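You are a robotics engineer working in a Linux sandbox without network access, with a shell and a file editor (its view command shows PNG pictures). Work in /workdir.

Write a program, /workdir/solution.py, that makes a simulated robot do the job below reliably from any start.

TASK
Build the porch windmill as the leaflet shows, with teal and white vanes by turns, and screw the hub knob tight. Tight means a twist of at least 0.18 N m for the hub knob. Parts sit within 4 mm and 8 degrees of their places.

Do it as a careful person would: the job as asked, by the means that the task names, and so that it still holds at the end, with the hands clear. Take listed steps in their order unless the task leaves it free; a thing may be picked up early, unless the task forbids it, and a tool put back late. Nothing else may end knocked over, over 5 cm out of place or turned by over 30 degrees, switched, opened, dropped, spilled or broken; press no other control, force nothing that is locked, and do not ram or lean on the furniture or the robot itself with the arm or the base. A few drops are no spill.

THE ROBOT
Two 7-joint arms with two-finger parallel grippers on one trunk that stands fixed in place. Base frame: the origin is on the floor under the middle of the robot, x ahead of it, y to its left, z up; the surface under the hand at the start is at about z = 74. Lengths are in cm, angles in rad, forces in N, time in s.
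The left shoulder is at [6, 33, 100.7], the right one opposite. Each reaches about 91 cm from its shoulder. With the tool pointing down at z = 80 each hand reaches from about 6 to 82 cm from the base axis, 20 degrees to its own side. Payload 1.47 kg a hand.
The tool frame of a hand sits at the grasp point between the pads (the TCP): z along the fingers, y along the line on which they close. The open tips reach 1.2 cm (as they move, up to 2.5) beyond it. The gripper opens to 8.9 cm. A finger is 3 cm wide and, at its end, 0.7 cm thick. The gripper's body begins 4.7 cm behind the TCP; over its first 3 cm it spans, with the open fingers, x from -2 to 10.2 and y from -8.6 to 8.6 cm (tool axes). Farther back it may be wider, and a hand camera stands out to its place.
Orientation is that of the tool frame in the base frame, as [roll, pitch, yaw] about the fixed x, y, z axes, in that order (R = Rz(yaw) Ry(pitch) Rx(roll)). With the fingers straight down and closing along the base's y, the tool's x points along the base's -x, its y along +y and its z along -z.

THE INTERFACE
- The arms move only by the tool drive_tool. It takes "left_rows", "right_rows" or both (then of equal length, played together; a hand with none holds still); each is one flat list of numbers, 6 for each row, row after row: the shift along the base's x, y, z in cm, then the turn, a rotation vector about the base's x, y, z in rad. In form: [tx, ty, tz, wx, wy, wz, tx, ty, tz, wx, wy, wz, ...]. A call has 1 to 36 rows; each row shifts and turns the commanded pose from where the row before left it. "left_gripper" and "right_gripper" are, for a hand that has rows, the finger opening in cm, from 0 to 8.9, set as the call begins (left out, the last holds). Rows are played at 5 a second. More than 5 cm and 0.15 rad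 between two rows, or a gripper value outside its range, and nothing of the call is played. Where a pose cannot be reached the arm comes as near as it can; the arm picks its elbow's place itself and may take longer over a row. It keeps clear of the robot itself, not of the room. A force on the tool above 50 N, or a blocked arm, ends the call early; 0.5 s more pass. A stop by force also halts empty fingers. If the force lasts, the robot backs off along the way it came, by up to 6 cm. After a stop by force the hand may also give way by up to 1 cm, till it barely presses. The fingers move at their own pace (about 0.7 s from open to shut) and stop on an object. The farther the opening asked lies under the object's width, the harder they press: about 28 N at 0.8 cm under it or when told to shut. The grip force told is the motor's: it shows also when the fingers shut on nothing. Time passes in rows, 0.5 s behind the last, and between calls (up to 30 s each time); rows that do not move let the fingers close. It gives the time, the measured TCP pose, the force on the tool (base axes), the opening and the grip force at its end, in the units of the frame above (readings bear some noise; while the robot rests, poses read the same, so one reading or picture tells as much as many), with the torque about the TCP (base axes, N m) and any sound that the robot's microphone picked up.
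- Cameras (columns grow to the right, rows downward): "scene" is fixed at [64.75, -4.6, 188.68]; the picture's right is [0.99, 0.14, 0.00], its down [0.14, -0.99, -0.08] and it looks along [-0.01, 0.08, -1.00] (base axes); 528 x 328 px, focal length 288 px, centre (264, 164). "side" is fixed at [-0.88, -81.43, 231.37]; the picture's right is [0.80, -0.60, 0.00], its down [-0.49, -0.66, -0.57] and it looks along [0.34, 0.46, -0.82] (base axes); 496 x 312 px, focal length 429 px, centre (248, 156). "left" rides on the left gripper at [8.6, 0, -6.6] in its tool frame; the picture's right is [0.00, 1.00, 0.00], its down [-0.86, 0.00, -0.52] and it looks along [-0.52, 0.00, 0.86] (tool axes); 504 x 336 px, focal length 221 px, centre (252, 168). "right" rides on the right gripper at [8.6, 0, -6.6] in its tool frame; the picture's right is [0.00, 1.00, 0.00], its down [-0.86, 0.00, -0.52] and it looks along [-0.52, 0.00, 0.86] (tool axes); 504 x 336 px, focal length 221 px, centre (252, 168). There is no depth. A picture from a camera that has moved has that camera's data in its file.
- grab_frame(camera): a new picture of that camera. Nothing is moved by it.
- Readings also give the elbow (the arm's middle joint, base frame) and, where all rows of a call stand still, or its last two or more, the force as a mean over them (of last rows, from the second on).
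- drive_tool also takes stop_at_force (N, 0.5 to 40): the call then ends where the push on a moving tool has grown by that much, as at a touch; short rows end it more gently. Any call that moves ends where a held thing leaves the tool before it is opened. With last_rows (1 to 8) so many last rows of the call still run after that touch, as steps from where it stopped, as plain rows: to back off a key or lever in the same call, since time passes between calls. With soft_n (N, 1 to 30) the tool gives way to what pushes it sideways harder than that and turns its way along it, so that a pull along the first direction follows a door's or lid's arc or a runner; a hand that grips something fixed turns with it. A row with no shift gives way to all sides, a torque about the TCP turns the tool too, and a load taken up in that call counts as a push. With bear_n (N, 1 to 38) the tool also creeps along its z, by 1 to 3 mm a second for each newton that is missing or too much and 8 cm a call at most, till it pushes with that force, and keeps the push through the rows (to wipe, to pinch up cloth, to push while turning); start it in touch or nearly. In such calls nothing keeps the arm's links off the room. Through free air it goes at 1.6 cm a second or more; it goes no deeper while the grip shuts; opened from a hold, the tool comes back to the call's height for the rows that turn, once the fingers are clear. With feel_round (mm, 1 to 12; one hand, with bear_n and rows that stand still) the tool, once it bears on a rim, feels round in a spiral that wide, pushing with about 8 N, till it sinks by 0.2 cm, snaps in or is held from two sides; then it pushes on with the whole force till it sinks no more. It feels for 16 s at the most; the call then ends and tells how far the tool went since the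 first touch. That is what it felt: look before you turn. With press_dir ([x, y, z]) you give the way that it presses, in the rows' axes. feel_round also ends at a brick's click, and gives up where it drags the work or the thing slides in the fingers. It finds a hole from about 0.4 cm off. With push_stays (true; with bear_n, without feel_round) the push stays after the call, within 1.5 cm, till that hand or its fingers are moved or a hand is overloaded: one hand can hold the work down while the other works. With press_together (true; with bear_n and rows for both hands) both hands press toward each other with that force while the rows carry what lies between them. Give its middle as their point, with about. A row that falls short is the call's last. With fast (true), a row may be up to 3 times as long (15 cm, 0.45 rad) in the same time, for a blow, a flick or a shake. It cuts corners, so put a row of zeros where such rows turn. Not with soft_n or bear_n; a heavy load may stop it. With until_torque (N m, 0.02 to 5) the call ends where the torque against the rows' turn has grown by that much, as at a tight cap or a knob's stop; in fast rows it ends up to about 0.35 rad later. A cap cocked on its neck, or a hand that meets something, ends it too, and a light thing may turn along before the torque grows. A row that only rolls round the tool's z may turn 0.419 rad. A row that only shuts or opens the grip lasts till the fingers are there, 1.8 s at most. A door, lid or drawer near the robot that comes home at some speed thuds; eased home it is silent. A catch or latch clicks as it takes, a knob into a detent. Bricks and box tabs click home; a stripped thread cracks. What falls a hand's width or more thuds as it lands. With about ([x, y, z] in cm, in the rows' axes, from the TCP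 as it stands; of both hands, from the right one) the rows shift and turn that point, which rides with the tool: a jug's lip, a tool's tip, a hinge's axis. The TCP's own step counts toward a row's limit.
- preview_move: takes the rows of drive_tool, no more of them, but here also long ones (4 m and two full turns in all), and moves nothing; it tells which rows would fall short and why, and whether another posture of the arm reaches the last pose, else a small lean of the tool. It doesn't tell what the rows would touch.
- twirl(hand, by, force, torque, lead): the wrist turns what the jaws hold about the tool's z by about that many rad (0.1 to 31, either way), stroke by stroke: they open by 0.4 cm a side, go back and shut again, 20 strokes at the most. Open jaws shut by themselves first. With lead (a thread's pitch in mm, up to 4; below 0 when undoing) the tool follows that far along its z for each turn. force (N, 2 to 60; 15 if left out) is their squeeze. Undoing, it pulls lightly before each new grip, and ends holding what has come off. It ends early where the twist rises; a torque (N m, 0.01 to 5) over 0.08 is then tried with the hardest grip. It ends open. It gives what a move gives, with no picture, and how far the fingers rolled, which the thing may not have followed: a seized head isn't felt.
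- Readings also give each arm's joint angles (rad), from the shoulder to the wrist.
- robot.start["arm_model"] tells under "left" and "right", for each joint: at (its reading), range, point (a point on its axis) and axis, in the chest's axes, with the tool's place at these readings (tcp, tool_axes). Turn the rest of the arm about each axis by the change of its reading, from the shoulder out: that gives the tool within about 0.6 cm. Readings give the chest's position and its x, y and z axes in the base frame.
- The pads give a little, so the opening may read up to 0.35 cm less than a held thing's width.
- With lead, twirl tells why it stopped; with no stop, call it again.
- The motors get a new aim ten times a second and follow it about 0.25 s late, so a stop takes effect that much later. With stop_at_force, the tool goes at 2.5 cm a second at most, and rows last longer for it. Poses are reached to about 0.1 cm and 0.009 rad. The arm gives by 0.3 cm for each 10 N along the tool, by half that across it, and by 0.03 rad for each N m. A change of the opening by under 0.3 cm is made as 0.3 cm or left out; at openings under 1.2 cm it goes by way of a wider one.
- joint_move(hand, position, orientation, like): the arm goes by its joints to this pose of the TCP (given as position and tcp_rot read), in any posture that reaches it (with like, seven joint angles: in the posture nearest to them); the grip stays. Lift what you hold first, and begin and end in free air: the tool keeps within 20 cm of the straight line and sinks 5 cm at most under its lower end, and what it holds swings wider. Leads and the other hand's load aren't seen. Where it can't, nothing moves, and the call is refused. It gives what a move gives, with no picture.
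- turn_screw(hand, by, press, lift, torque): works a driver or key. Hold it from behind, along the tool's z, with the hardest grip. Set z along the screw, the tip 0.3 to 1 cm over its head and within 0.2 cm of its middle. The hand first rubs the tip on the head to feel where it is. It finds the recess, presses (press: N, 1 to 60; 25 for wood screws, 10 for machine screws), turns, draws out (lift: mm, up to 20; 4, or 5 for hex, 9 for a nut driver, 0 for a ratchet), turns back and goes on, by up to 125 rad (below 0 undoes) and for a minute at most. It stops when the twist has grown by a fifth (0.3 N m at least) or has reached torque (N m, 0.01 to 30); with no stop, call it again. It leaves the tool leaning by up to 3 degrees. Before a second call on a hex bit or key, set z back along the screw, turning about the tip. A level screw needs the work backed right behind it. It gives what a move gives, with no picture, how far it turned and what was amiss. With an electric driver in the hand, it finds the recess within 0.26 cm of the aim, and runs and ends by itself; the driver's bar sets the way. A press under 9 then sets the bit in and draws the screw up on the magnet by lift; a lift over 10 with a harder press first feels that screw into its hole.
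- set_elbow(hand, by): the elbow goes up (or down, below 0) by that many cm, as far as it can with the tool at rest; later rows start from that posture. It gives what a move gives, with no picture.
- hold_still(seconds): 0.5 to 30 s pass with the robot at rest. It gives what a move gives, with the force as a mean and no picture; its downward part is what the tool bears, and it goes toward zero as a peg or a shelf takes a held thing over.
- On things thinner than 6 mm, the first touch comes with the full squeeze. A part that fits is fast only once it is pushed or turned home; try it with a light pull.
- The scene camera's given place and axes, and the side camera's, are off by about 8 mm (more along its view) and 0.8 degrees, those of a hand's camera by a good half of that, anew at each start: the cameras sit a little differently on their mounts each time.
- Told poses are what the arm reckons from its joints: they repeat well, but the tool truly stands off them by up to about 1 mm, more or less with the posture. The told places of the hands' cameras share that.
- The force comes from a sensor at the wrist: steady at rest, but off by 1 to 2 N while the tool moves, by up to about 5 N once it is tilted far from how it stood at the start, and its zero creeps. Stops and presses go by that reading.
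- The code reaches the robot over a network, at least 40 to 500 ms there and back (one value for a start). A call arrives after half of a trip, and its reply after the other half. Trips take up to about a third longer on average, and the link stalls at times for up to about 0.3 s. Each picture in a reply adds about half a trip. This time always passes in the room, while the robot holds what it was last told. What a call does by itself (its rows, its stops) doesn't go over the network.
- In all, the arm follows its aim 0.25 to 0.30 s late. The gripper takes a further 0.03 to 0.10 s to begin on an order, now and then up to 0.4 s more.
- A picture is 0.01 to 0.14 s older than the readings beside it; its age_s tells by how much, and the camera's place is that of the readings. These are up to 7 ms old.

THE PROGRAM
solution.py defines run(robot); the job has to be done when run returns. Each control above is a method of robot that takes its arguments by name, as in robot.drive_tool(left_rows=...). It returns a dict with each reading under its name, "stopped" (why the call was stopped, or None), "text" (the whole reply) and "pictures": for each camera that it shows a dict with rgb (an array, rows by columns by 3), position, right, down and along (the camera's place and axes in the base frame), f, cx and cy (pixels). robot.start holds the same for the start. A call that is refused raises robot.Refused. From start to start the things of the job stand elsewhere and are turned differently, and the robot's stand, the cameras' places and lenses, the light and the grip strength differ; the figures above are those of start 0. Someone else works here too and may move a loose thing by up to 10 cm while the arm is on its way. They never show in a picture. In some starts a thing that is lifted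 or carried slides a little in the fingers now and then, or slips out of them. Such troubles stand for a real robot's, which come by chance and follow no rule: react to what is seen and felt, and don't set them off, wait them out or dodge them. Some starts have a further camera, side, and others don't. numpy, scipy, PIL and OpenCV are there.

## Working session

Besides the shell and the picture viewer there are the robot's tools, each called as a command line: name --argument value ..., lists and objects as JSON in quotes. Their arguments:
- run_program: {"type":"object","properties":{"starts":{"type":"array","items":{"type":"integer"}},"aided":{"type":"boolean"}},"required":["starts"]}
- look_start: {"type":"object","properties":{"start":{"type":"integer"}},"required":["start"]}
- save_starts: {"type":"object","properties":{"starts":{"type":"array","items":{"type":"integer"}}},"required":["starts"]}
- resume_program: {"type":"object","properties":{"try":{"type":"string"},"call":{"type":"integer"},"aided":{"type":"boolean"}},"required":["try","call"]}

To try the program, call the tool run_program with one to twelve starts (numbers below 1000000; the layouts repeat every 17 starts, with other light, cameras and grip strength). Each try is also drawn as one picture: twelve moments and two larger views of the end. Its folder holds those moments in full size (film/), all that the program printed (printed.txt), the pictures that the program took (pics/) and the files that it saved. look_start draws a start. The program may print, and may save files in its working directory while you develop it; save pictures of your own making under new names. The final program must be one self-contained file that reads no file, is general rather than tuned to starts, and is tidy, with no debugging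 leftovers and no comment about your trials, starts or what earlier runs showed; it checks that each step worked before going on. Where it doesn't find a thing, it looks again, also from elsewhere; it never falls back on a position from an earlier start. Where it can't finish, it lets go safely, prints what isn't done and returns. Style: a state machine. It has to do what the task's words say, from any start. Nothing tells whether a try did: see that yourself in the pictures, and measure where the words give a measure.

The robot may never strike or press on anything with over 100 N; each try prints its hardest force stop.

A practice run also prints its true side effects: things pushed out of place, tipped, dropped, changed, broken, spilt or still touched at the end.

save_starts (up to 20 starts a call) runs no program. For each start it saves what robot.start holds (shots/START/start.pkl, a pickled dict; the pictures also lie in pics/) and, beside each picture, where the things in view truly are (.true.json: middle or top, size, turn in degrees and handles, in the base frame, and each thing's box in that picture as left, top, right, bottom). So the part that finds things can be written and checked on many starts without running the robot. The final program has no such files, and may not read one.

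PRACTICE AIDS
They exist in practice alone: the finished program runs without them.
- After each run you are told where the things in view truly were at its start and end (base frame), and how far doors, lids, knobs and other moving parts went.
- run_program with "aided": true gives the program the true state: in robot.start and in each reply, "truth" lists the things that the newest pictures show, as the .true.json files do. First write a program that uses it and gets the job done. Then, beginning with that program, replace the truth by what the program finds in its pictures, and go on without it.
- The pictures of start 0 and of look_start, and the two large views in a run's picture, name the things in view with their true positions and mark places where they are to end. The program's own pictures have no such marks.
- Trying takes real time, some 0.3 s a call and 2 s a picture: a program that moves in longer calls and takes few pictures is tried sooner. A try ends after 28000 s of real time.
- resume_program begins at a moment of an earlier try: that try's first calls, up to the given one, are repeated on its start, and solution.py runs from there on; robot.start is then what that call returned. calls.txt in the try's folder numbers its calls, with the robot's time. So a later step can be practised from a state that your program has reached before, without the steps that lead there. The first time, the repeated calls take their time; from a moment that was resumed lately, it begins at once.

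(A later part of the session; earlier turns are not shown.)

```bash
cd /workdir && cat dev/h_plan.py dev/x_dev.py dev/env.py dev/s1.py dev/vw.py
```

```text
# ---------------------------------------------------------------- planning

Grasp = collections.namedtuple("Grasp", "cost tool width")
Pick = collections.namedtuple("Pick", "cost hand tool width opening")
APPROACH = 6.0
WOUND_BACK = -2.2


def pinch(grip_frame, width, lean, tips):
    """The tool closing along a frame's y, with the middle of its finger tips at a place in that frame."""
    axes = tool_axes(0.0, lean)
    return grip_frame @ frame(axes, np.array(tips) - finger_length(width) * axes[:, 2])


def vane_grasps(pose):
    """By the shank and high on it, so that the root can enter the hub; less rolled than a rolled vane if need be."""
    roll = math.atan2(pose[2, 1], pose[2, 2])
    roll = wrap(roll, math.pi)
    upright = pose if pose[2, 2] > 0 else pose @ frame(turn(math.pi * X), 1.66 * Z)
    for back in (0.0, 0.33, 0.66, 1.0) if abs(roll) > 0.1 else (0.0,):
        width = 1.27 * math.cos(back * roll) + 1.2 * abs(math.sin(back * roll))
        for lean in np.radians([0, 5, -5, 10, -10, 20, -20, 30, -30]):
            x = 2.55 + 1.3 * min(math.tan(lean), 0.0)
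            high = 0.8 + max(math.sin(lean), 0.0) if abs(lean) < 0.2 and not back else 0.8
            for deeper, z in enumerate({False: [high], True: [0.45, 0.7]}[back > 0]):
                z = max(z, 0.2 + FINGER_HALF * abs(math.sin(lean)))
                for side, spin in enumerate((math.pi, 0.0)):
                    grip_frame = upright @ frame(turn(-back * roll * X) @ turn(spin * Z), [x, 0, 0.83])
                    tool = pinch(grip_frame, width, lean * math.cos(spin), (0, 0, z - 0.83))
                    yield Grasp(6 * abs(lean) + 1.5 * side + 8 * abs(back * roll) + deeper, tool, width)


def rim_grasps(pose, spins, width, low, middle=(0, 0, 0), leans=(0, 7, 14, 21, 28), cost=0.0):
    """Across a flat part, with the lowest corners of the fingers at a height; leaning, close to those corners."""
    for spin in spins:
        for lean in np.radians(sorted({sign * lean for lean in leans for sign in (1, -1)})):
            overlap = np.clip(0.35 / max(abs(math.tan(lean)), 1e-3), 0.75, FINGER_HALF)
            tips = np.sign(lean) * (FINGER_HALF * math.cos(lean) - overlap), 0, low + FINGER_HALF * abs(math.sin(lean))
            grip_frame = pose @ flat_pose((0, 0, 0), spin[0]) @ flat_pose(middle, spin[1])
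            yield Grasp(cost + 6 * abs(lean), pinch(grip_frame, width, lean, tips), width)


def knob_grasps(pose):
    """By the head, closing level and square to its axis, and as nearly along that axis as may be."""
    axis = pose[:3, 2] if tilt_of(pose) > 0.2 else Z
    if abs(axis[2]) > 0.95:
        yaws = np.arange(24) * math.pi / 12
    else:
        yaws = math.atan2(axis[1], axis[0]) + np.array([0, math.pi])
    for yaw in yaws:
        for lean in np.radians([0, 10, -10, 20, -20, 30, -30, 38, -38]):
            for shallow, beyond in enumerate((0.7, 0.45, 0.22)):
                tips = beyond * tool_axes(0.0, lean)[:, 2]
                tool = pinch(flat_pose(carry(pose, KNOB.middle), yaw), 2.64, lean, tips)
                yield Grasp(4 * math.acos(np.clip(-tool[:3, 2] @ axis, -1, 1)) + shallow, tool, 2.64)


def grasps(part):
    if part.kind in VANES:
        return vane_grasps(part.pose)
    if part.kind is KNOB:
        return knob_grasps(part.pose)
    if part.kind is STAR:
        spins = [(k * STAR.period, flip) for k in range(5) for flip in (math.pi / 2, -math.pi / 2)]
        across = [(spin, flip + math.pi / 2) for spin, flip in spins]
        return [*rim_grasps(part.pose, spins, 5.12, 0.2, (0.37, 0, 0), (0, 6)),
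                *rim_grasps(part.pose, across, 5.57, 0.2, (0.9, 0, 0), cost=1.5)]
    spins = [(k * math.pi / 12, 0.0) for k in range(24)]
    if part.kind is DISC:
        return rim_grasps(part.pose, spins, 5.8, 0.2)
    return rim_grasps(part.pose, spins, 3.6, 1.42) if tilt_of(part.pose) < 1 else []


def finger_tips(hold, width):
    """Points along the ends of the fingers, in the frame of the part that they hold."""
    tips = [[x, side * (width / 2 + 0.35), finger_length(width)] for x in np.linspace(-1.6, 1.6, 9) for side in (1, -1)]
    return carry(inverse(hold), tips)


def entry_depth(hold):
    """How deep a vane held this way enters its keyhole before the fingers meet the hub."""
    tips = finger_tips(hold, 1.27)
    return min(1.1, tips[tips[:, 0] < HUB_RADIUS - KEYHOLE_RADIUS + 0.15, 2].min(initial=9.0) - 0.12)


def can_fit(kind, hold, width):
    """Whether a part that is held this way can be put in its place."""
    grasp, tips = inverse(hold), finger_tips(hold, width)
    lean = math.acos(np.clip(-grasp[2, 2], -1, 1))
    if kind in VANES:
        return lean < 0.3 and abs(grasp[2, 1]) < 0.1 and entry_depth(hold) > 0.4 and 1.2 < tips[:, 0].mean() < 3.2
    if kind is KNOB:
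        return lean < 0.09 and np.linalg.norm(hold[:2, 3]) < 0.5 and tips[:, 2].min() > 0.25
    return lean < 0.6 and tips[:, 2].min() > (0.03 if kind is STAR else -0.7)


def hovering(kind, seat):
    """A pose straight above the seat and clear of the stud."""
    return shifted(seat, (STUD_TOP + (1.0 if kind in VANES else 0.8) - seat[2, 3]) * Z)


def choose_seat(table, hand, kind, hold, width):
    """The seat that the hand reaches best with a part held this way, or None."""
    if not can_fit(kind, hold, width):
        return None
    options = []
    for seat in table.seats(kind):
        hover, tool = (table.back @ pose @ inverse(hold) for pose in (hovering(kind, seat), seat))
        if min(hand.kinematics.spare_reach(hover), hand.kinematics.spare_reach(tool)) > 0.5:
            options.append((hand.kinematics.rough_roll(hover), seat, hover, tool))
    wanted = WOUND_BACK if kind is KNOB else hand.roll / 2
    for roll, seat, hover, tool in sorted(options, key=lambda option: abs(option[0] - wanted)):
        if hand.reaches(hover, tool):
            return seat
    return None


def backed_off(tool, by=APPROACH):
    return shifted(tool, -by * tool[:3, 2])


def alike(tool, other, within):
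    return np.abs(twist_between(tool, other) * [1, 1, 1, 8, 8, 8]).max() < within


def choose_pick(table, hands, part, avoid=(), near=None):
    """The best way to pick a part up, near a pose if one is given; a detour by way of a free spot costs more."""
    relief = Relief(table, table.heights([other for other in table.loose if other is not part]), part.middle)
    options = []
    for grasp in grasps(part):
        if grasp.tool[2, 2] > -0.65 or near is not None and not alike(grasp.tool, near, 2.5):
            continue
        for narrow, slack in enumerate((1.6, 0.7)):
            headroom, brush = relief.room(grasp.tool, grasp.width + slack, grasp.width)
            if headroom > -0.25:
                cost = grasp.cost + narrow + 0.7 * brush + 40 * max(0.0, 0.05 - headroom)
                cost += 4 * sum(alike(grasp.tool, failed, 0.8) for failed in avoid)
                options += [(cost + 8 * detour, detour, grasp, grasp.width + slack) for detour in (False, True)]
    hands = sorted(hands, key=lambda hand: np.linalg.norm(hand.kinematics.shoulder - part.middle))
    for cost, detour, grasp, opening in sorted(options, key=lambda option: option[0]):
        poses = grasp.tool, backed_off(grasp.tool), shifted(grasp.tool, 3 * Z)
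        for hand in hands:
            if all(hand.kinematics.spare_reach(pose) > 0.5 for pose in poses):
                hold = inverse(grasp.tool) @ part.pose
                if (detour or choose_seat(table, hand, part.kind, hold, grasp.width) is not None) and hand.reaches(*poses):
                    return Pick(cost, hand, grasp.tool, grasp.width, opening)
    return None


def righting(kind, hold, width):
    """How to hold the tool so that the part stands as nearly upright as it can, with little way to fall."""
    up = tool_axes(0.0) @ hold[:3, 2]
    axis = unit(np.cross(up, Z)) if up[2] > -0.95 else Y
    for most in (0.8, 0.65, 0.5, 0.3, 0.0):
        tool = frame(turn(axis * min(math.acos(np.clip(up[2], -1, 1)), most)) @ tool_axes(0.0))
        floor = carry(tool @ hold, kind.shape.corners)[:, 2].min()
        steps = np.arange(-14, 14, CELL)
        plane = raised(np.stack(np.meshgrid(steps, steps), -1).reshape(-1, 2), floor)
        fall = max(0.0, 0.05 - Relief.headroom(plane, tool, width + 1.0, width)) * -tool[2, 2]
        if fall < 0.6:
            break
    middle = carry(tool @ hold, kind.middle)
    return shifted(tool, [-middle[0], -middle[1], fall - floor])


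def choose_stage(table, hands, hand, kind, hold, width):
    """Where the tool sets its part down: on a free, flat spot from which the part can be taken to a seat."""
    heights, stance = table.heights(), righting(kind, hold, width)
    levels = table.level, table.level - BOARD_THICKNESS
    free = np.max([distances((np.abs(heights - level) < 0.01) & (table.bare > 0)) for level in levels], 0)
    free[distances(table.ground < table.level - 0.1) > 14] = 0
    spots = MAP_CORNER + 6 * CELL * np.argwhere(free[::6, ::6].T > 3.5)
    remoteness = np.max([np.linalg.norm(spots - each.kinematics.shoulder[:2], axis=1) for each in hands], 0)
    outline = carry(stance @ hold, kind.shape.edges[::8, 0])
    usable = []
    for spot in spots[np.argsort(np.maximum(remoteness, 58) - 1.5 * np.minimum(map_at(free, spots), kind.size + 3))]:
        relief = None
        for yaw in np.arange(12) * math.pi / 6:
            place = flat_pose([*spot, map_at(table.ground, spot)], yaw)
            tool = place @ stance
            if map_at(free, carry(place, outline)).min() < 1.2 or hand.kinematics.spare_reach(shifted(tool, 5 * Z)) < 0.5:
                continue
            relief = relief or Relief(table, heights, place[:3, 3])
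            headroom, brush = relief.room(tool, width + 1.0, width)
            if headroom > -0.1 and brush == 0 and hand.reaches(tool, shifted(tool, 5 * Z)):
                usable.append(tool)
                again = choose_pick(table, hands, Part(kind, tool @ hold))
                if again and again.cost < 6 or tilt_of(tool @ hold) > 0.4:
                    return tool
                if len(usable) == 16:
                    return usable[0]
    return usable[0] if usable else None


import pickle, os, time, traceback
np.set_printoptions(precision=2, suppress=True, linewidth=250)
DEV = dict(out=None, n=0, log=[], spy=None)
TRUE_NAMES = {'teal vane': 'windmill vane', 'white vane': 'windmill vane', 'hoop': 'spoked hoop', 'disc': 'hub disc', 'star': 'barn star', 'knob': 'hub knob', 'back': 'windmill back'}
def note(*a):
    a = [round(float(x), 2) if isinstance(x, (float, np.floating)) else x for x in a]
    if DEV['out'] is None: DEV['out'] = open('out.txt', 'w')
    print(*a, file=DEV['out']); DEV['out'].flush()
def tw(a, b):
    t = twist_between(a, b); return np.r_[t[:3], np.degrees(t[3:])]
def keep(table):
    DEV['table'] = dict(ground=table.ground.astype(np.float16), clutter=table.clutter.astype(np.float16), bare=table.bare, heights=table.heights().astype(np.float16))
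def draw(view, kind, pose):
    e = DEV['log'][view.index]; e.setdefault('fits', []).append((kind.name, pose)); e['correction'] = view.camera.correction; e['gains'] = view.camera.gains
    note('   #%d' % view.index)
def truth(hand, kind):
    if not DEV['spy'].start.get('truth'): return ''
    T = [t for t in hand.rig.robot.r.grab_frame(camera=hand.name).get('truth') or [] if t['name'] == TRUE_NAMES[kind.name]]
    if not T: return ''
    t = min(T, key=lambda t: np.linalg.norm(np.array(t['centre']) - hand.pose[:3, 3]))
    return 'TRUE', t['centre'], t['yaw'], t['tilt']
_look = Hand.look
def look(self):
    v = _look(self); v.index = len(DEV['log']) - 1; return v
Hand.look = look
class Spy:
    def __init__(s, robot):
        s.r = robot; s.start = robot.start; s.Refused = robot.Refused; s.last = robot.start; s.calls = 0
    def __getattr__(s, control):
        def f(**a):
            rep = getattr(s.r, control)(**a)
            if control == 'grab_frame':
                DEV['log'].append(dict(name=str(len(DEV['log'])), cam=a['camera'], pic=rep['pictures'][a['camera']], truth=rep.get('truth'), read={k: v for k, v in s.last.items() if k not in ('pictures', 'text', 'truth', 'arm_model')}))
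            else:
                s.last = rep
                extra = [l for l in rep['text'].split('\n') if not any(k in l for k in ('left_', 'right_', 'chest', 'time_s', 'joints allow', 'changed by as much', 'torque grew', 'stops so far'))]
                if extra: note('   !!', rep['time_s'], control, extra)
            return rep
        return f
_run = run
def run(robot):
    DEV['spy'] = Spy(robot); t0 = time.process_time()
    try: _run(DEV['spy'])
    except Exception: note(traceback.format_exc()); raise
    finally:
        note('cpu', time.process_time() - t0)
        pickle.dump(DEV['log'], open('log.pkl', 'wb')); pickle.dump(DEV.get('table'), open('table.pkl', 'wb'))
import sys,pickle,glob,time,os
sys.path.insert(0,'/workdir/dev')
for _f in sorted(glob.glob('/workdir/dev/[a-k]_*.py')): exec(compile(open(_f).read(),_f,'exec'))
from vw import *
np.set_printoptions(precision=3,suppress=True,linewidth=200)
def views_of(L,cams=None):
    cams=cams or {'left':Camera(),'right':Camera()}; out=[]
    for e in L:
        if e['cam'] in cams:
            v=View(e['pic'],cams[e['cam']],e['read'][e['cam']+'_opening']); v.name=e['name']; v.hand=e['cam']; out.append(v)
    return out,cams
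def truth_of(L):
    T={}
    for e in L:
        for t in e['truth'] or []:
            if not any(k[0]==t['name'] and np.linalg.norm(np.array(k[1])-t['centre'])<1 for k in T): T[(t['name'],tuple(t['centre']))]=t
    return list(T.values())
def overlay(v,things,sc=3,crop=True,**k):
    im=cv2.resize(np.clip(255*(v.rgb/255)**.7,0,255).astype(np.uint8),None,fx=sc,fy=sc,interpolation=cv2.INTER_CUBIC); U=[]
    for shape,pose in things:
        P,g,o,w=v.edge_offsets(shape,pose,2,**k); uv=v.project(P); U.append(uv)
        for a,b,ww in zip(uv,o,w): cv2.circle(im,tuple(int(x) for x in ((a+.5)*sc-.5)*16),14,(255,255,0) if ww>.2 and abs(b)<.8 else (255,0,255),-1,cv2.LINE_AA,4)
    U=np.concatenate(U)
    if not crop or not len(U): return im
    lo=np.maximum(U.min(0)-12,0).astype(int)*sc; hi=(U.max(0)+12).astype(int)*sc
    return im[lo[1]:hi[1],lo[0]:hi[0]]
exec(open('/workdir/dev/env.py').read())
L=load(sys.argv[1]); idx=eval(sys.argv[2]) if len(sys.argv)>2 else range(len(L)); L=[L[i] for i in idx]
sheet([e['pic']['rgb'] for e in L],[e['name'] for e in L],int(sys.argv[3]) if len(sys.argv)>3 else 4,'/workdir/tmp/a.png',float(sys.argv[4]) if len(sys.argv)>4 else 1.0)
import pickle,sys,numpy as np,cv2
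def load(run): return pickle.load(open(f'/workdir/runs/{run}/log.pkl','rb'))
def sheet(ims,names,cols,out,scale=1.0):
    h=max(i.shape[0] for i in ims); w=max(i.shape[1] for i in ims); h=int(h*scale); w=int(w*scale)
    rows=(len(ims)+cols-1)//cols
    W=np.zeros((rows*h,cols*w,3),np.uint8)
    for k,(im,n) in enumerate(zip(ims,names)):
        im=cv2.resize(np.ascontiguousarray(im),None,fx=scale,fy=scale,interpolation=cv2.INTER_CUBIC) if scale!=1 else np.ascontiguousarray(im).copy()
        cv2.putText(im,str(n),(3,12),cv2.FONT_HERSHEY_SIMPLEX,0.45,(255,255,0),1,cv2.LINE_AA)
        im=im[:h,:w]
        W[k//cols*h:k//cols*h+im.shape[0],k%cols*w:k%cols*w+im.shape[1]]=im
    cv2.imwrite(out,W[...,::-1])
```

```bash
cd /workdir && cat dev/i_job.py
```

```text
# ---------------------------------------------------------------- the job

STEPS = [TEAL] * 4 + [WHITE] * 4 + [HOOP, DISC, STAR, KNOB]
BOARD_LEVEL = 75.0
SURVEY_SPOTS = {"left": [(66, 46), (58, 27), (66, 8)], "right": [(66, -48), (58, -28), (66, -8)]}
SEARCH_SPOTS = [(x, y) for x in (52, 70, 38) for y in (0, -22, 22, -44, 44, -64, 62)]
NUDGES = [(0, 0), (0, 0), (0.12, 0), (-0.12, 0), (0, 0.11), (0, -0.11), (0.22, 0), (-0.22, 0)]
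STEADY, SLIPPED = (0.3, 0.15, 0.06, 0.006, 0.006, 0.04), (0.8, 0.2, 0.5, 0.12, 0.25, 0.15)
PITCH, TIGHT, WELL_TIGHT = 0.125, 0.21, 0.26
MOST_TRIES = 12


class Builder:
    """The state machine. Each state is a method that gives the next state, or None at the end."""

    def __init__(self, robot):
        self.rig = Rig(robot)
        self.hands = [Hand(self.rig, "left"), Hand(self.rig, "right")]
        self.hand = self.table = self.part = self.pick = self.view = self.hold = self.seat = None
        self.failed_picks, self.searches = [], []
        self.tries = self.misses = 0
        self.turned, self.twist, self.free_push = 0.0, 0.0, 0.0

    def run(self):
        state = self.survey
        while state:
            note("==", state.__name__, self.rig.readings["time_s"])  # dev
            try:
                state = state()
            except Setback as setback:
                print(f"setback: {setback}")
                note("SETBACK", setback)  # dev
                self.tries += 1
                state = self.recover if self.tries <= MOST_TRIES + 3 else None

    # Helpers of the states.

    @property
    def kind(self):
        return STEPS[len(self.table.fitted)]

    @property
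    def height(self):
        return self.table.safe_height if self.table else BOARD_LEVEL + 17

    def go(self, hand, goal, grip=None):
        """Bring one hand to a pose, the other one being out of its way."""
        for other in self.hands:
            if other is not hand:
                other.park(self.height)
        self.hand = hand
        hand.travel(goal, self.height, grip)

    def look_down(self, spot, distance, hands=None, yaws=(0.0, 0.7, -0.7, 1.4, -1.4)):
        """A picture from straight above a spot, or from as near to that as a hand gets."""
        spot = np.array([spot[0], spot[1], BOARD_LEVEL + distance])
        hands = sorted(hands or self.hands, key=lambda hand: np.linalg.norm(hand.kinematics.shoulder - spot))
        for short in (0, 4, 8, 14):
            for hand in hands:
                for yaw in yaws:
                    axes = tool_axes(math.pi + yaw, -0.54)
                    eye = spot + short * unit((hand.kinematics.shoulder - spot) * [1, 1, 0])
                    pose = frame(axes, np.minimum(eye, [82, np.inf, np.inf]) - axes @ MOUNT[:3, 3])
                    if hand.reaches(pose):
                        self.go(hand, pose, WIDE_OPEN)
                        return hand.look()
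        raise Setback("no hand can look at that spot")

    def in_hand(self):
        return self.hold is not None and abs(self.hand.opening - self.pick.width) < 0.25 * self.pick.width + 0.2

    def measure_hold(self, view, screens=()):
        """See how the part sits in the fingers; tells whether it is seen there at all."""
        pose, tips = view.tool @ self.hold, view.tool @ frame(None, 2 * Z)
        steady = self.kind.fit(Guess(pose, STEADY, tips), [view], screens, 7)
        fits = [(self.kind.match(steady, [view], screens) + 0.05, steady)]
        for swivel in (0.0, 0.2, -0.2, 0.5, -0.5):
            if max(match for match, _ in fits) < 0.8 or not swivel:
                start = twisted(tips, [0, 0, 0, 0, swivel, 0]) @ inverse(tips) @ pose
                slipped = self.kind.fit(Guess(start, SLIPPED, tips), [view], screens, 14)
                fits.append((self.kind.match(slipped, [view], screens) - 0.1 * abs(swivel), slipped))
        match, seen = max(fits, key=lambda fit: fit[0])
        note("hold", tw(pose, seen), np.array([fit[0] for fit in fits]), self.hand.opening); draw(view, self.kind, seen)  # dev
        if match > 0.35:
            self.hold = inverse(view.tool) @ seen
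        return match > 0.35

    def let_go(self, slack):
        self.hand.grip(self.hand.opening + slack)
        self.hold = None

    # Finding.

    def survey(self):
        """Look over the whole table, and learn from the back and the fingers how the cameras sit."""
        views = []
        for hand in self.hands:
            own = [self.look_down(spot, 33, [hand], (0.0,)) for spot in SURVEY_SPOTS[hand.name]]
            find_fingers(own)
            views += own
        for _, spot, yaw in BACK.sightings(views, BOARD_LEVEL, 0.2, 1):
            back = calibrate(views, BACK.shape, flat_pose([*spot[:2], BOARD_LEVEL], wrap(yaw, EIGHTH)))
            close = [self.look_down(back[:3, 3], 25, [hand], (-1.5 * hand.side, -0.8 * hand.side)) for hand in self.hands[::-1]]
            back = calibrate(views + close, BACK.shape, back)
            note("cal", back[:3, 3], [tw(np.eye(4), h.camera.correction) for h in self.hands], [round(agreement(BACK.shape, back, [v]), 2) for v in close])  # dev
            if all(agreement(BACK.shape, back, [view]) > 0.7 for view in close):
                self.table = Table(views, flat_pose(back[:3, 3], wrap(yaw_of(back), EIGHTH)))
                note("parts", [(p.kind.name, np.round(p.middle, 1).tolist(), round(math.degrees(tilt_of(p.pose)))) for p in self.table.loose]); keep(self.table)  # dev
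                return self.select
        raise Setback("the windmill's back was not found")

    def select(self):
        """Choose the next part in the leaflet's order: of several alike, the one that is easiest to take."""
        if len(self.table.fitted) == len(STEPS):
            return self.check
        if self.tries >= MOST_TRIES:
            return self.finish
        parts = [part for part in self.table.loose if part.kind is self.kind]
        picks = [choose_pick(self.table, self.hands, part, self.failed_picks) for part in parts]
        if not parts:
            return self.search
        self.part = min(zip(parts, picks), key=lambda pair: pair[1].cost if pair[1] else math.inf)[0]
        return self.inspect

    def search(self):
        """Look from further places for a part that is not where it was last seen, the nearest first."""
        if not self.searches:
            last = self.hand.aim[:2, 3]
            self.searches = [last] + sorted(SEARCH_SPOTS, key=lambda spot: np.linalg.norm(spot - last))
            self.tries += 3
        while self.searches and not any(part.kind is self.kind for part in self.table.loose):
            self.table.update([self.look_down(self.searches.pop(0), 30)])
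        return self.select

    def inspect(self):
        """Look down on the chosen part and its neighbours as they lie now, and plan the grasp."""
        last = self.part.middle
        self.table.loose.remove(self.part)
        self.view = self.look_down(last - 2 * X, 24)
        self.table.update([self.view])
        near = [part for part in self.table.loose if part.kind is self.kind and np.linalg.norm(part.middle - last) < 14]
        if not near:
            note("not there", last)  # dev
            self.tries += 1
            return self.select
        self.part = min(near, key=lambda part: np.linalg.norm(part.middle - last))
        note(self.kind.name, self.part.middle, "moved", self.part.middle - last, "match", self.part.match, "tilt", math.degrees(tilt_of(self.part.pose))); draw(self.view, self.kind, self.part.pose)  # dev
        return self.approach

    # Taking.

    def approach(self):
        """Stand the hand off the part and measure it from there, till plan and picture agree."""
        views, part = [self.view], self.part
        for _ in range(3):
            pick = choose_pick(self.table, self.hands, part, self.failed_picks)
            if pick is None:
                break
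            self.go(pick.hand, backed_off(pick.tool), min(WIDE_OPEN, pick.opening + 3))
            views.append(pick.hand.look())
            planned = part.pose
            part.pose, part.match = refine(part, views, self.table.heights([]))
            change = twist_between(planned, part.pose)
            note("pick", pick.hand.name, "cost %.1f" % pick.cost, "open %.1f" % pick.opening, tw(planned @ frame(tool_axes(0)), pick.tool), "change", tw(planned, part.pose), part.match); draw(views[-1], self.kind, part.pose)  # dev
            if part.kind.match(part.pose, views[-1:]) < 0.4:
                break
            self.pick = choose_pick(self.table, [pick.hand], part, self.failed_picks, pick.tool)
            if self.pick and self.pick.cost < pick.cost + 2:
                return self.grasp
        self.tries += 1
        return self.select

    def grasp(self):
        """Go down round the part, see that it is still there, shut the fingers and lift it."""
        hand, pick, part = self.hand, self.pick, self.part
        hand.glide(backed_off(pick.tool, 4.0), grip=pick.opening)
        stopped = hand.glide(pick.tool, 0.5, 2, stop_at_force=5)
        view = hand.look()
        there = part.kind.match(part.kind.fit(Guess(part.pose, (0.15, 0.15, 0.1, 0.02, 0.02, 0.02)), [view], reach=4), [view])
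        note("down", stopped, hand.pose[:3, 3] - pick.tool[:3, 3], hand.push, there); draw(view, self.kind, part.pose)  # dev
        if np.linalg.norm(hand.pose[:3, 3] - pick.tool[:3, 3]) < 0.35 and there > 0.3:
            hand.grip(0.0)
            self.hold = inverse(view.tool) @ part.pose
            if self.in_hand():
                self.table.loose.remove(part)
                hand.rise(3.0, step=1.0)
                return self.weigh_up
            note("bad width", hand.opening)  # dev
            self.let_go(pick.opening - hand.opening)
        hand.glide(backed_off(pick.tool), 2.0)
        self.failed_picks.append(pick.tool)
        self.tries += 1
        return self.select

    def weigh_up(self):
        """See how the lifted part is held, and whether it can go straight to a seat."""
        self.misses = 0
        self.hand.rise(0.0, rest=1)
        seen = self.in_hand() and self.measure_hold(self.hand.look())
        if not self.in_hand():
            return self.recover
        self.seat = choose_seat(self.table, self.hand, self.kind, self.hold, self.pick.width) if seen else None
        return self.stage if self.seat is None else self.hover

    def stage(self):
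        """Set the part down on a free spot, to be taken again with a better hold or by the other hand."""
        self.tries += 1
        hand, kind = self.hand, self.kind
        tool = choose_stage(self.table, self.hands, hand, kind, self.hold, self.pick.width)
        if tool is None:
            tool = self.pick.tool
        self.go(hand, shifted(tool, 4 * Z))
        before = self.hold
        if self.in_hand() and self.measure_hold(hand.look()) and np.abs(twist_between(before, self.hold)[3:]).max() > 0.15:
            return self.stage if self.tries < MOST_TRIES else self.finish
        if not self.in_hand():
            return self.recover
        lowest = [carry(tool @ hold, kind.shape.corners)[:, 2].min() for hold in (before, self.hold)]
        stopped = hand.glide(shifted(tool, (lowest[0] - lowest[1]) * Z), 0.4, stop_at_force=4)
        self.table.loose.append(Part(kind, hand.pose @ self.hold))
        note("staged", self.table.loose[-1].middle, math.degrees(tilt_of(self.table.loose[-1].pose)), stopped, hand.push)  # dev
        self.let_go(1.0)
        hand.rise(4.0, step=1.5)
        return self.select

    # Fitting.

    def hover(self):
        """Hold the part over its seat, and measure both in one picture."""
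        hand, table = self.hand, self.table
        goal = table.back @ hovering(self.kind, self.seat) @ inverse(self.hold)
        if self.misses:
            hand.glide(shifted(hand.aim, (goal[2, 3] - hand.aim[2, 3]) * Z), 1.5, 2)
        else:
            self.go(hand, goal)
        if not self.in_hand():
            return self.recover
        view = hand.look()
        if not self.measure_hold(view, table.screens) or self.misses == len(NUDGES):
            return self.stage
        if not table.find_back(view, [(self.kind.shape, view.tool @ self.hold)]):
            self.seat = None
            return self.stage
        goal = table.back @ self.seat @ inverse(self.hold)
        if not can_fit(self.kind, self.hold, self.pick.width) or hand.kinematics.spare_reach(goal) < 0.3:
            return self.stage
        return self.lower

    def lower(self):
        """Bring the part straight down into its keyhole or onto the stud; where it meets a rim, go up again."""
        hand, kind = self.hand, self.kind
        goal = self.table.back @ shifted(self.seat, self.seat[:3, :2] @ NUDGES[self.misses]) @ inverse(self.hold)
        rim = HUB_TOP - WHEEL_TOP if kind in VANES else STUD_TOP - self.seat[2, 3]
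        end = rim - entry_depth(self.hold) if kind in VANES else 0.05 if kind is not KNOB else -0.35
        hand.glide(shifted(goal, (hand.aim[2, 3] - goal[2, 3]) * Z))
        self.free_push = hand.push
        stopped = hand.glide(shifted(goal, (rim + 0.5) * Z), 0.5, stop_at_force=5)
        stopped = stopped or hand.glide(shifted(goal, end * Z), 0.15 if kind in (*VANES, KNOB) else 0.25, 1, stop_at_force=5)
        above = hand.pose[2, 3] - goal[2, 3]
        note("lowered", "above %.2f end %.2f" % (above, end), hand.reading("ft_force"), (stopped or "")[:70], hand.pose[:2, 3] - goal[:2, 3], truth(hand, kind))  # dev
        if not self.in_hand():
            return self.verify
        if kind is KNOB:
            if abs(above) < 0.3 and (stopped or hand.push > self.free_push + 1.5):
                return self.engage
        elif above < end + (0.2 if kind in VANES else 0.35):
            return self.verify
        self.misses += 1
        return self.hover

    def verify(self):
        """Let go, and see from above that the part lies in its place."""
        hand, kind, table = self.hand, self.kind, self.table
        if self.hold is not None:
            hand.grip(self.pick.width + (0.6 if kind in VANES else 1.2))
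            hand.rise(0.0, rest=2)
            self.hold = None
        hand.rise(2.5, step=1.0)
        hand.glide(hand.above(hand.aim, table.level + STUD_TOP + 5.5), 3.0, 3, 6.0 if kind in VANES else WIDE_OPEN)
        view = hand.look()
        table.find_back(view, [(kind.shape, table.back @ self.seat)])
        seat = table.back @ self.seat
        pose, match = locate_near(kind, seat, view, table.screens)
        miss = twist_between(seat, pose)
        note("seated", tw(seat, pose), match, truth(hand, kind)); draw(view, kind, pose)  # dev
        self.part = Part(kind, pose, match)
        if match > 0.45 and in_place(kind, miss):
            table.fitted.append(Part(kind, self.seat))
            self.tries, self.failed_picks, self.searches = 0, [], []
            return self.select
        self.tries += 1
        if kind in VANES and match > 0.45 and np.linalg.norm(miss[:2]) < 0.5 and miss[2] < 1.6 and self.tries % 3:
            return self.press
        table.loose.append(self.part)
        return self.select

    def press(self):
        """Push a vane that hangs in its keyhole home with the tips of the shut fingers."""
        tips = (0.6, 0, HUB_TOP - WHEEL_TOP - 0.3)
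        for lean in (0.0, 0.12, 0.24):
            tool = pinch(self.table.back @ self.seat @ flat_pose(tips, math.pi), 0.0, -lean, (0, 0, 0))
            if self.hand.reaches(tool, shifted(tool, 7 * Z)):
                self.go(self.hand, shifted(tool, 7 * Z), 0.0)
                self.hand.glide(tool, 0.3, stop_at_force=8)
                break
        return self.verify

    # Screwing the knob on.

    def stroke(self, press, **options):
        """Turn the knob clockwise as far as the wrist safely goes, bearing down so that the back stays put."""
        hand = self.hand
        angle, before = -WOUND_BACK - hand.roll, hand.roll
        if angle < 0.1:
            return None
        hand.rise(-press, step=0.3)
        stopped = hand.revolve(self.table.back[:3, 3], -angle, 0.2, PITCH * angle / (2 * math.pi), **options)
        self.turned += hand.roll - before
        note("stroke", "%.2f turns" % (self.turned / 6.283), hand.reading("ft_force"), hand.twist, hand.pose[2, 3], (stopped or "")[:70])  # dev
        if not stopped:
            hand.rise(press, step=0.5)
        return stopped

    def regrip(self, roll):
        """Let go of the knob, wind the wrist back to this roll, and take the knob again on its axis."""
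        hand, centre = self.hand, self.table.back[:3, 3]
        hand.grip(self.pick.width + 1.3)
        sunk = min(PITCH * self.turned / (2 * math.pi), 0.62)
        height = centre[2] + SEAT_HEIGHTS[KNOB] - sunk + 0.7 + finger_length(self.pick.width)
        hand.glide(frame(tool_axes(yaw_of(hand.aim) + math.pi), [*centre[:2], height]))
        if abs(hand.roll - roll) > 0.05:
            hand.revolve(centre, hand.roll - roll, 0.4)
        hand.grip(0.0)
        return self.in_hand()

    def engage(self):
        """Give the knob its first turn, and try with a light pull that the thread has taken."""
        hand = self.hand
        hand.glide(shifted(hand.aim, (hand.pose[2, 3] - hand.aim[2, 3]) * Z))
        self.turned = 0.0
        self.stroke(0.4, until_torque=0.15)
        hand.glide(shifted(hand.aim, (hand.pose[2, 3] - hand.aim[2, 3] + 0.35) * Z), 0.12, 3)
        pull = self.free_push - hand.push
        note("pull", pull, truth(hand, KNOB))  # dev
        if pull > 1.0:
            hand.rise(-0.35, step=0.2)
            return self.run_down
        hand.rise(1.5, step=0.5)
        hand.revolve(self.table.back[:3, 3], hand.roll - WOUND_BACK, 0.4)
        self.misses += 1
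        return self.hover

    def run_down(self):
        """Turn the knob down stroke by stroke till it meets the star."""
        while self.turned < 16 * math.pi:
            if not self.regrip(WOUND_BACK):
                return self.recover
            if self.stroke(0.7, until_torque=0.13):
                return self.tighten
        return self.check

    def tighten(self):
        """Go on in small steps, reading the twist at rest, till it is well over what the job asks."""
        hand = self.hand
        for press in (0.7, 1.0, 0.45):
            if not self.regrip(min(hand.roll, 0.0)):
                return self.recover
            hand.rise(-press, step=0.3)
            zero = np.mean([hand.rise(0.0) or hand.twist for _ in range(4)])
            twists, floor = [0.0, 0.0], hand.pose[2, 3] - 0.45
            while len(twists) < 16 and np.mean(twists[-3:]) < WELL_TIGHT and hand.pose[2, 3] > floor:
                hand.revolve(self.table.back[:3, 3], -0.05, 0.05)
                twists.append(hand.twist - zero)
            peak = np.convolve(twists, np.ones(3) / 3).max()
            note("tighten", "zero %.3f" % zero, np.array(twists), hand.push, "peak %.3f" % peak, truth(hand, KNOB), truth(hand, BACK), truth(hand, STAR))  # dev
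            self.twist = max(self.twist, peak)
            hand.glide(shifted(hand.aim, (hand.pose[2, 3] - hand.aim[2, 3]) * Z), 0.3, grip=self.pick.width + 1.3)
            if peak < 0.1:
                self.turned += 0.7
                return self.run_down
            if self.twist > WELL_TIGHT - 0.02:
                break
        return self.check

    # Ending, and going on after trouble.

    def check(self):
        """Take the hand off the knob and see that the knob is down on the star."""
        self.let_go(0.0)
        self.hand.rise(5.0, step=1.5, grip=WIDE_OPEN)
        self.table.fitted.append(Part(KNOB, flat_pose((SEAT_HEIGHTS[STAR] + 0.9) * Z, 0.0)))
        return self.finish

    def recover(self):
        """Get the hand clear; a part that it still holds is set down, one that it lost is looked for."""
        if self.table is None:
            return self.survey if self.tries < 4 else self.finish
        self.hand.aim = self.hand.pose
        self.hand.rise(3.0, step=1.0)
        if self.in_hand():
            return self.stage
        note("LOST" if self.hold is not None else "recover", self.hand.pose[:3, 3])  # dev
        self.hold, self.searches = None, []
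        self.tries += 1
        self.table.update([self.look_down(self.hand.aim[:2, 3], 30)])
        return self.select

    def finish(self):
        """Put both hands out of the way and tell what is not done."""
        for hand in sorted(self.hands, key=lambda hand: hand is not self.hand):
            hand.park(self.height)
        missing = [kind.name for kind in STEPS[len(self.table.fitted) if self.table else 0:]]
        if missing:
            print("not fitted:", ", ".join(missing))
        if self.twist < TIGHT:
            print("the hub knob is not known to be tight")
        if not missing and self.twist >= TIGHT:
            print(f"the windmill is built; the knob took {self.twist:.2f} N m")
        return None


def run(robot):
    Builder(robot).run()
```

```bash
cd /workdir && cat > dev/mk.sh <<'EOF'
#!/bin/bash
# dev/mk.sh x_dev : development build;  dev/mk.sh : final build (lines ending in "# dev" stripped)
cd /workdir
if [ $# -eq 0 ]; then cat dev/[a-k]_*.py | grep -v '# dev$' > solution.py; else cat dev/[a-k]_*.py > solution.py; fi
for f in "$@"; do cat dev/$f.py >> solution.py; done
python3 -m py_compile solution.py && wc -l solution.py
EOF
dev/mk.sh x_dev; nproc; ls runs
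```

```text
1649 solution.py
2
002_start0
003_start0
004_start0
005_start19
005_start20
005_start24
005_start25
005_start28
005_start30
005_start32
005_start33
006_start0
007_start0
008_start0
009_start0
010_start0
011_start0
012_start0
013_start0
```

run_program --starts '[0]' --aided true

```text
start 0: the program ran to its end; ended at 1565 s after 1020 calls; force stops 0; side effects: none; picture: runs/014_start0/film.png
truly, at the start (base frame, cm): windmill back middle [63.5, 2.1, 78.7], turned -90.0 degrees; windmill vane middle [55.6, 22.1, 76.3], turned 0.0 degrees; windmill vane middle [73.3, 20.5, 76.3], turned -31.0 degrees; windmill vane middle [55.7, 31.8, 76.3], turned 0.0 degrees; windmill vane middle [71.7, 31.7, 76.3], turned 0.0 degrees; windmill vane middle [55.7, 41.5, 76.3], turned 0.0 degrees; windmill vane middle [75.9, 44.4, 76.3], turned 12.0 degrees; windmill vane middle [51.3, -19.3, 76.3], turned -90.0 degrees; windmill vane middle [49.2, -39.8, 76.3], turned -65.0 degrees; spoked hoop middle [69.5, -23.0, 76.1], turned -90.0 degrees; hub disc middle [80.0, -37.5, 75.4], turned 176.0 degrees; barn star middle [67.3, -38.9, 75.3], turned 88.0 degrees; hub knob middle [58.1, -39.4, 76.0], turned 28.0 degrees; project board middle [63.5, 2.1, 74.4], turned -90.0 degrees
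truly, at the end (base frame, cm): windmill back middle [63.2, 2.4, 78.7], turned -93.0 degrees; windmill vane middle [55.1, 2.9, 77.1], turned 176.0 degrees; windmill vane middle [69.1, 7.8, 77.1], turned 42.0 degrees; windmill vane middle [57.0, -2.9, 77.1], turned -140.0 degrees; windmill vane middle [63.5, 10.5, 77.1], turned 88.0 degrees; windmill vane middle [71.2, 2.1, 77.1], turned -3.0 degrees; windmill vane middle [63.1, -5.7, 77.1], turned -89.0 degrees; windmill vane middle [57.8, 8.5, 77.1], turned 131.0 degrees; windmill vane middle [68.7, -3.5, 77.1], turned -47.0 degrees; spoked hoop middle [63.2, 2.4, 78.7], turned -134.0 degrees; hub disc middle [63.2, 2.5, 80.4], turned 88.0 degrees; barn star middle [41.3, 4.3, 74.4], turned 137.0 degrees; hub knob middle [58.1, -39.4, 76.0], turned 28.0 degrees; yellow t-shirt middle [56.7, -57.9, 77.4], its own corners (two of the hem, then the upper outer ends) [[66.4, -54.7, 74.3], [57.1, -54.4, 74.1], [49.8, -50.7, 74.4], [60.1, -67.4, 74.1]], the middle of its top edge [47.2, -62.0, 75.1], 23% lying open
setback: the left hand did not get to its goal: stopped in row 5 (left hand): the held thing left the tool; the commanded pose is now the measured one
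not fitted: star, knob
the hub knob is not known to be tight
```

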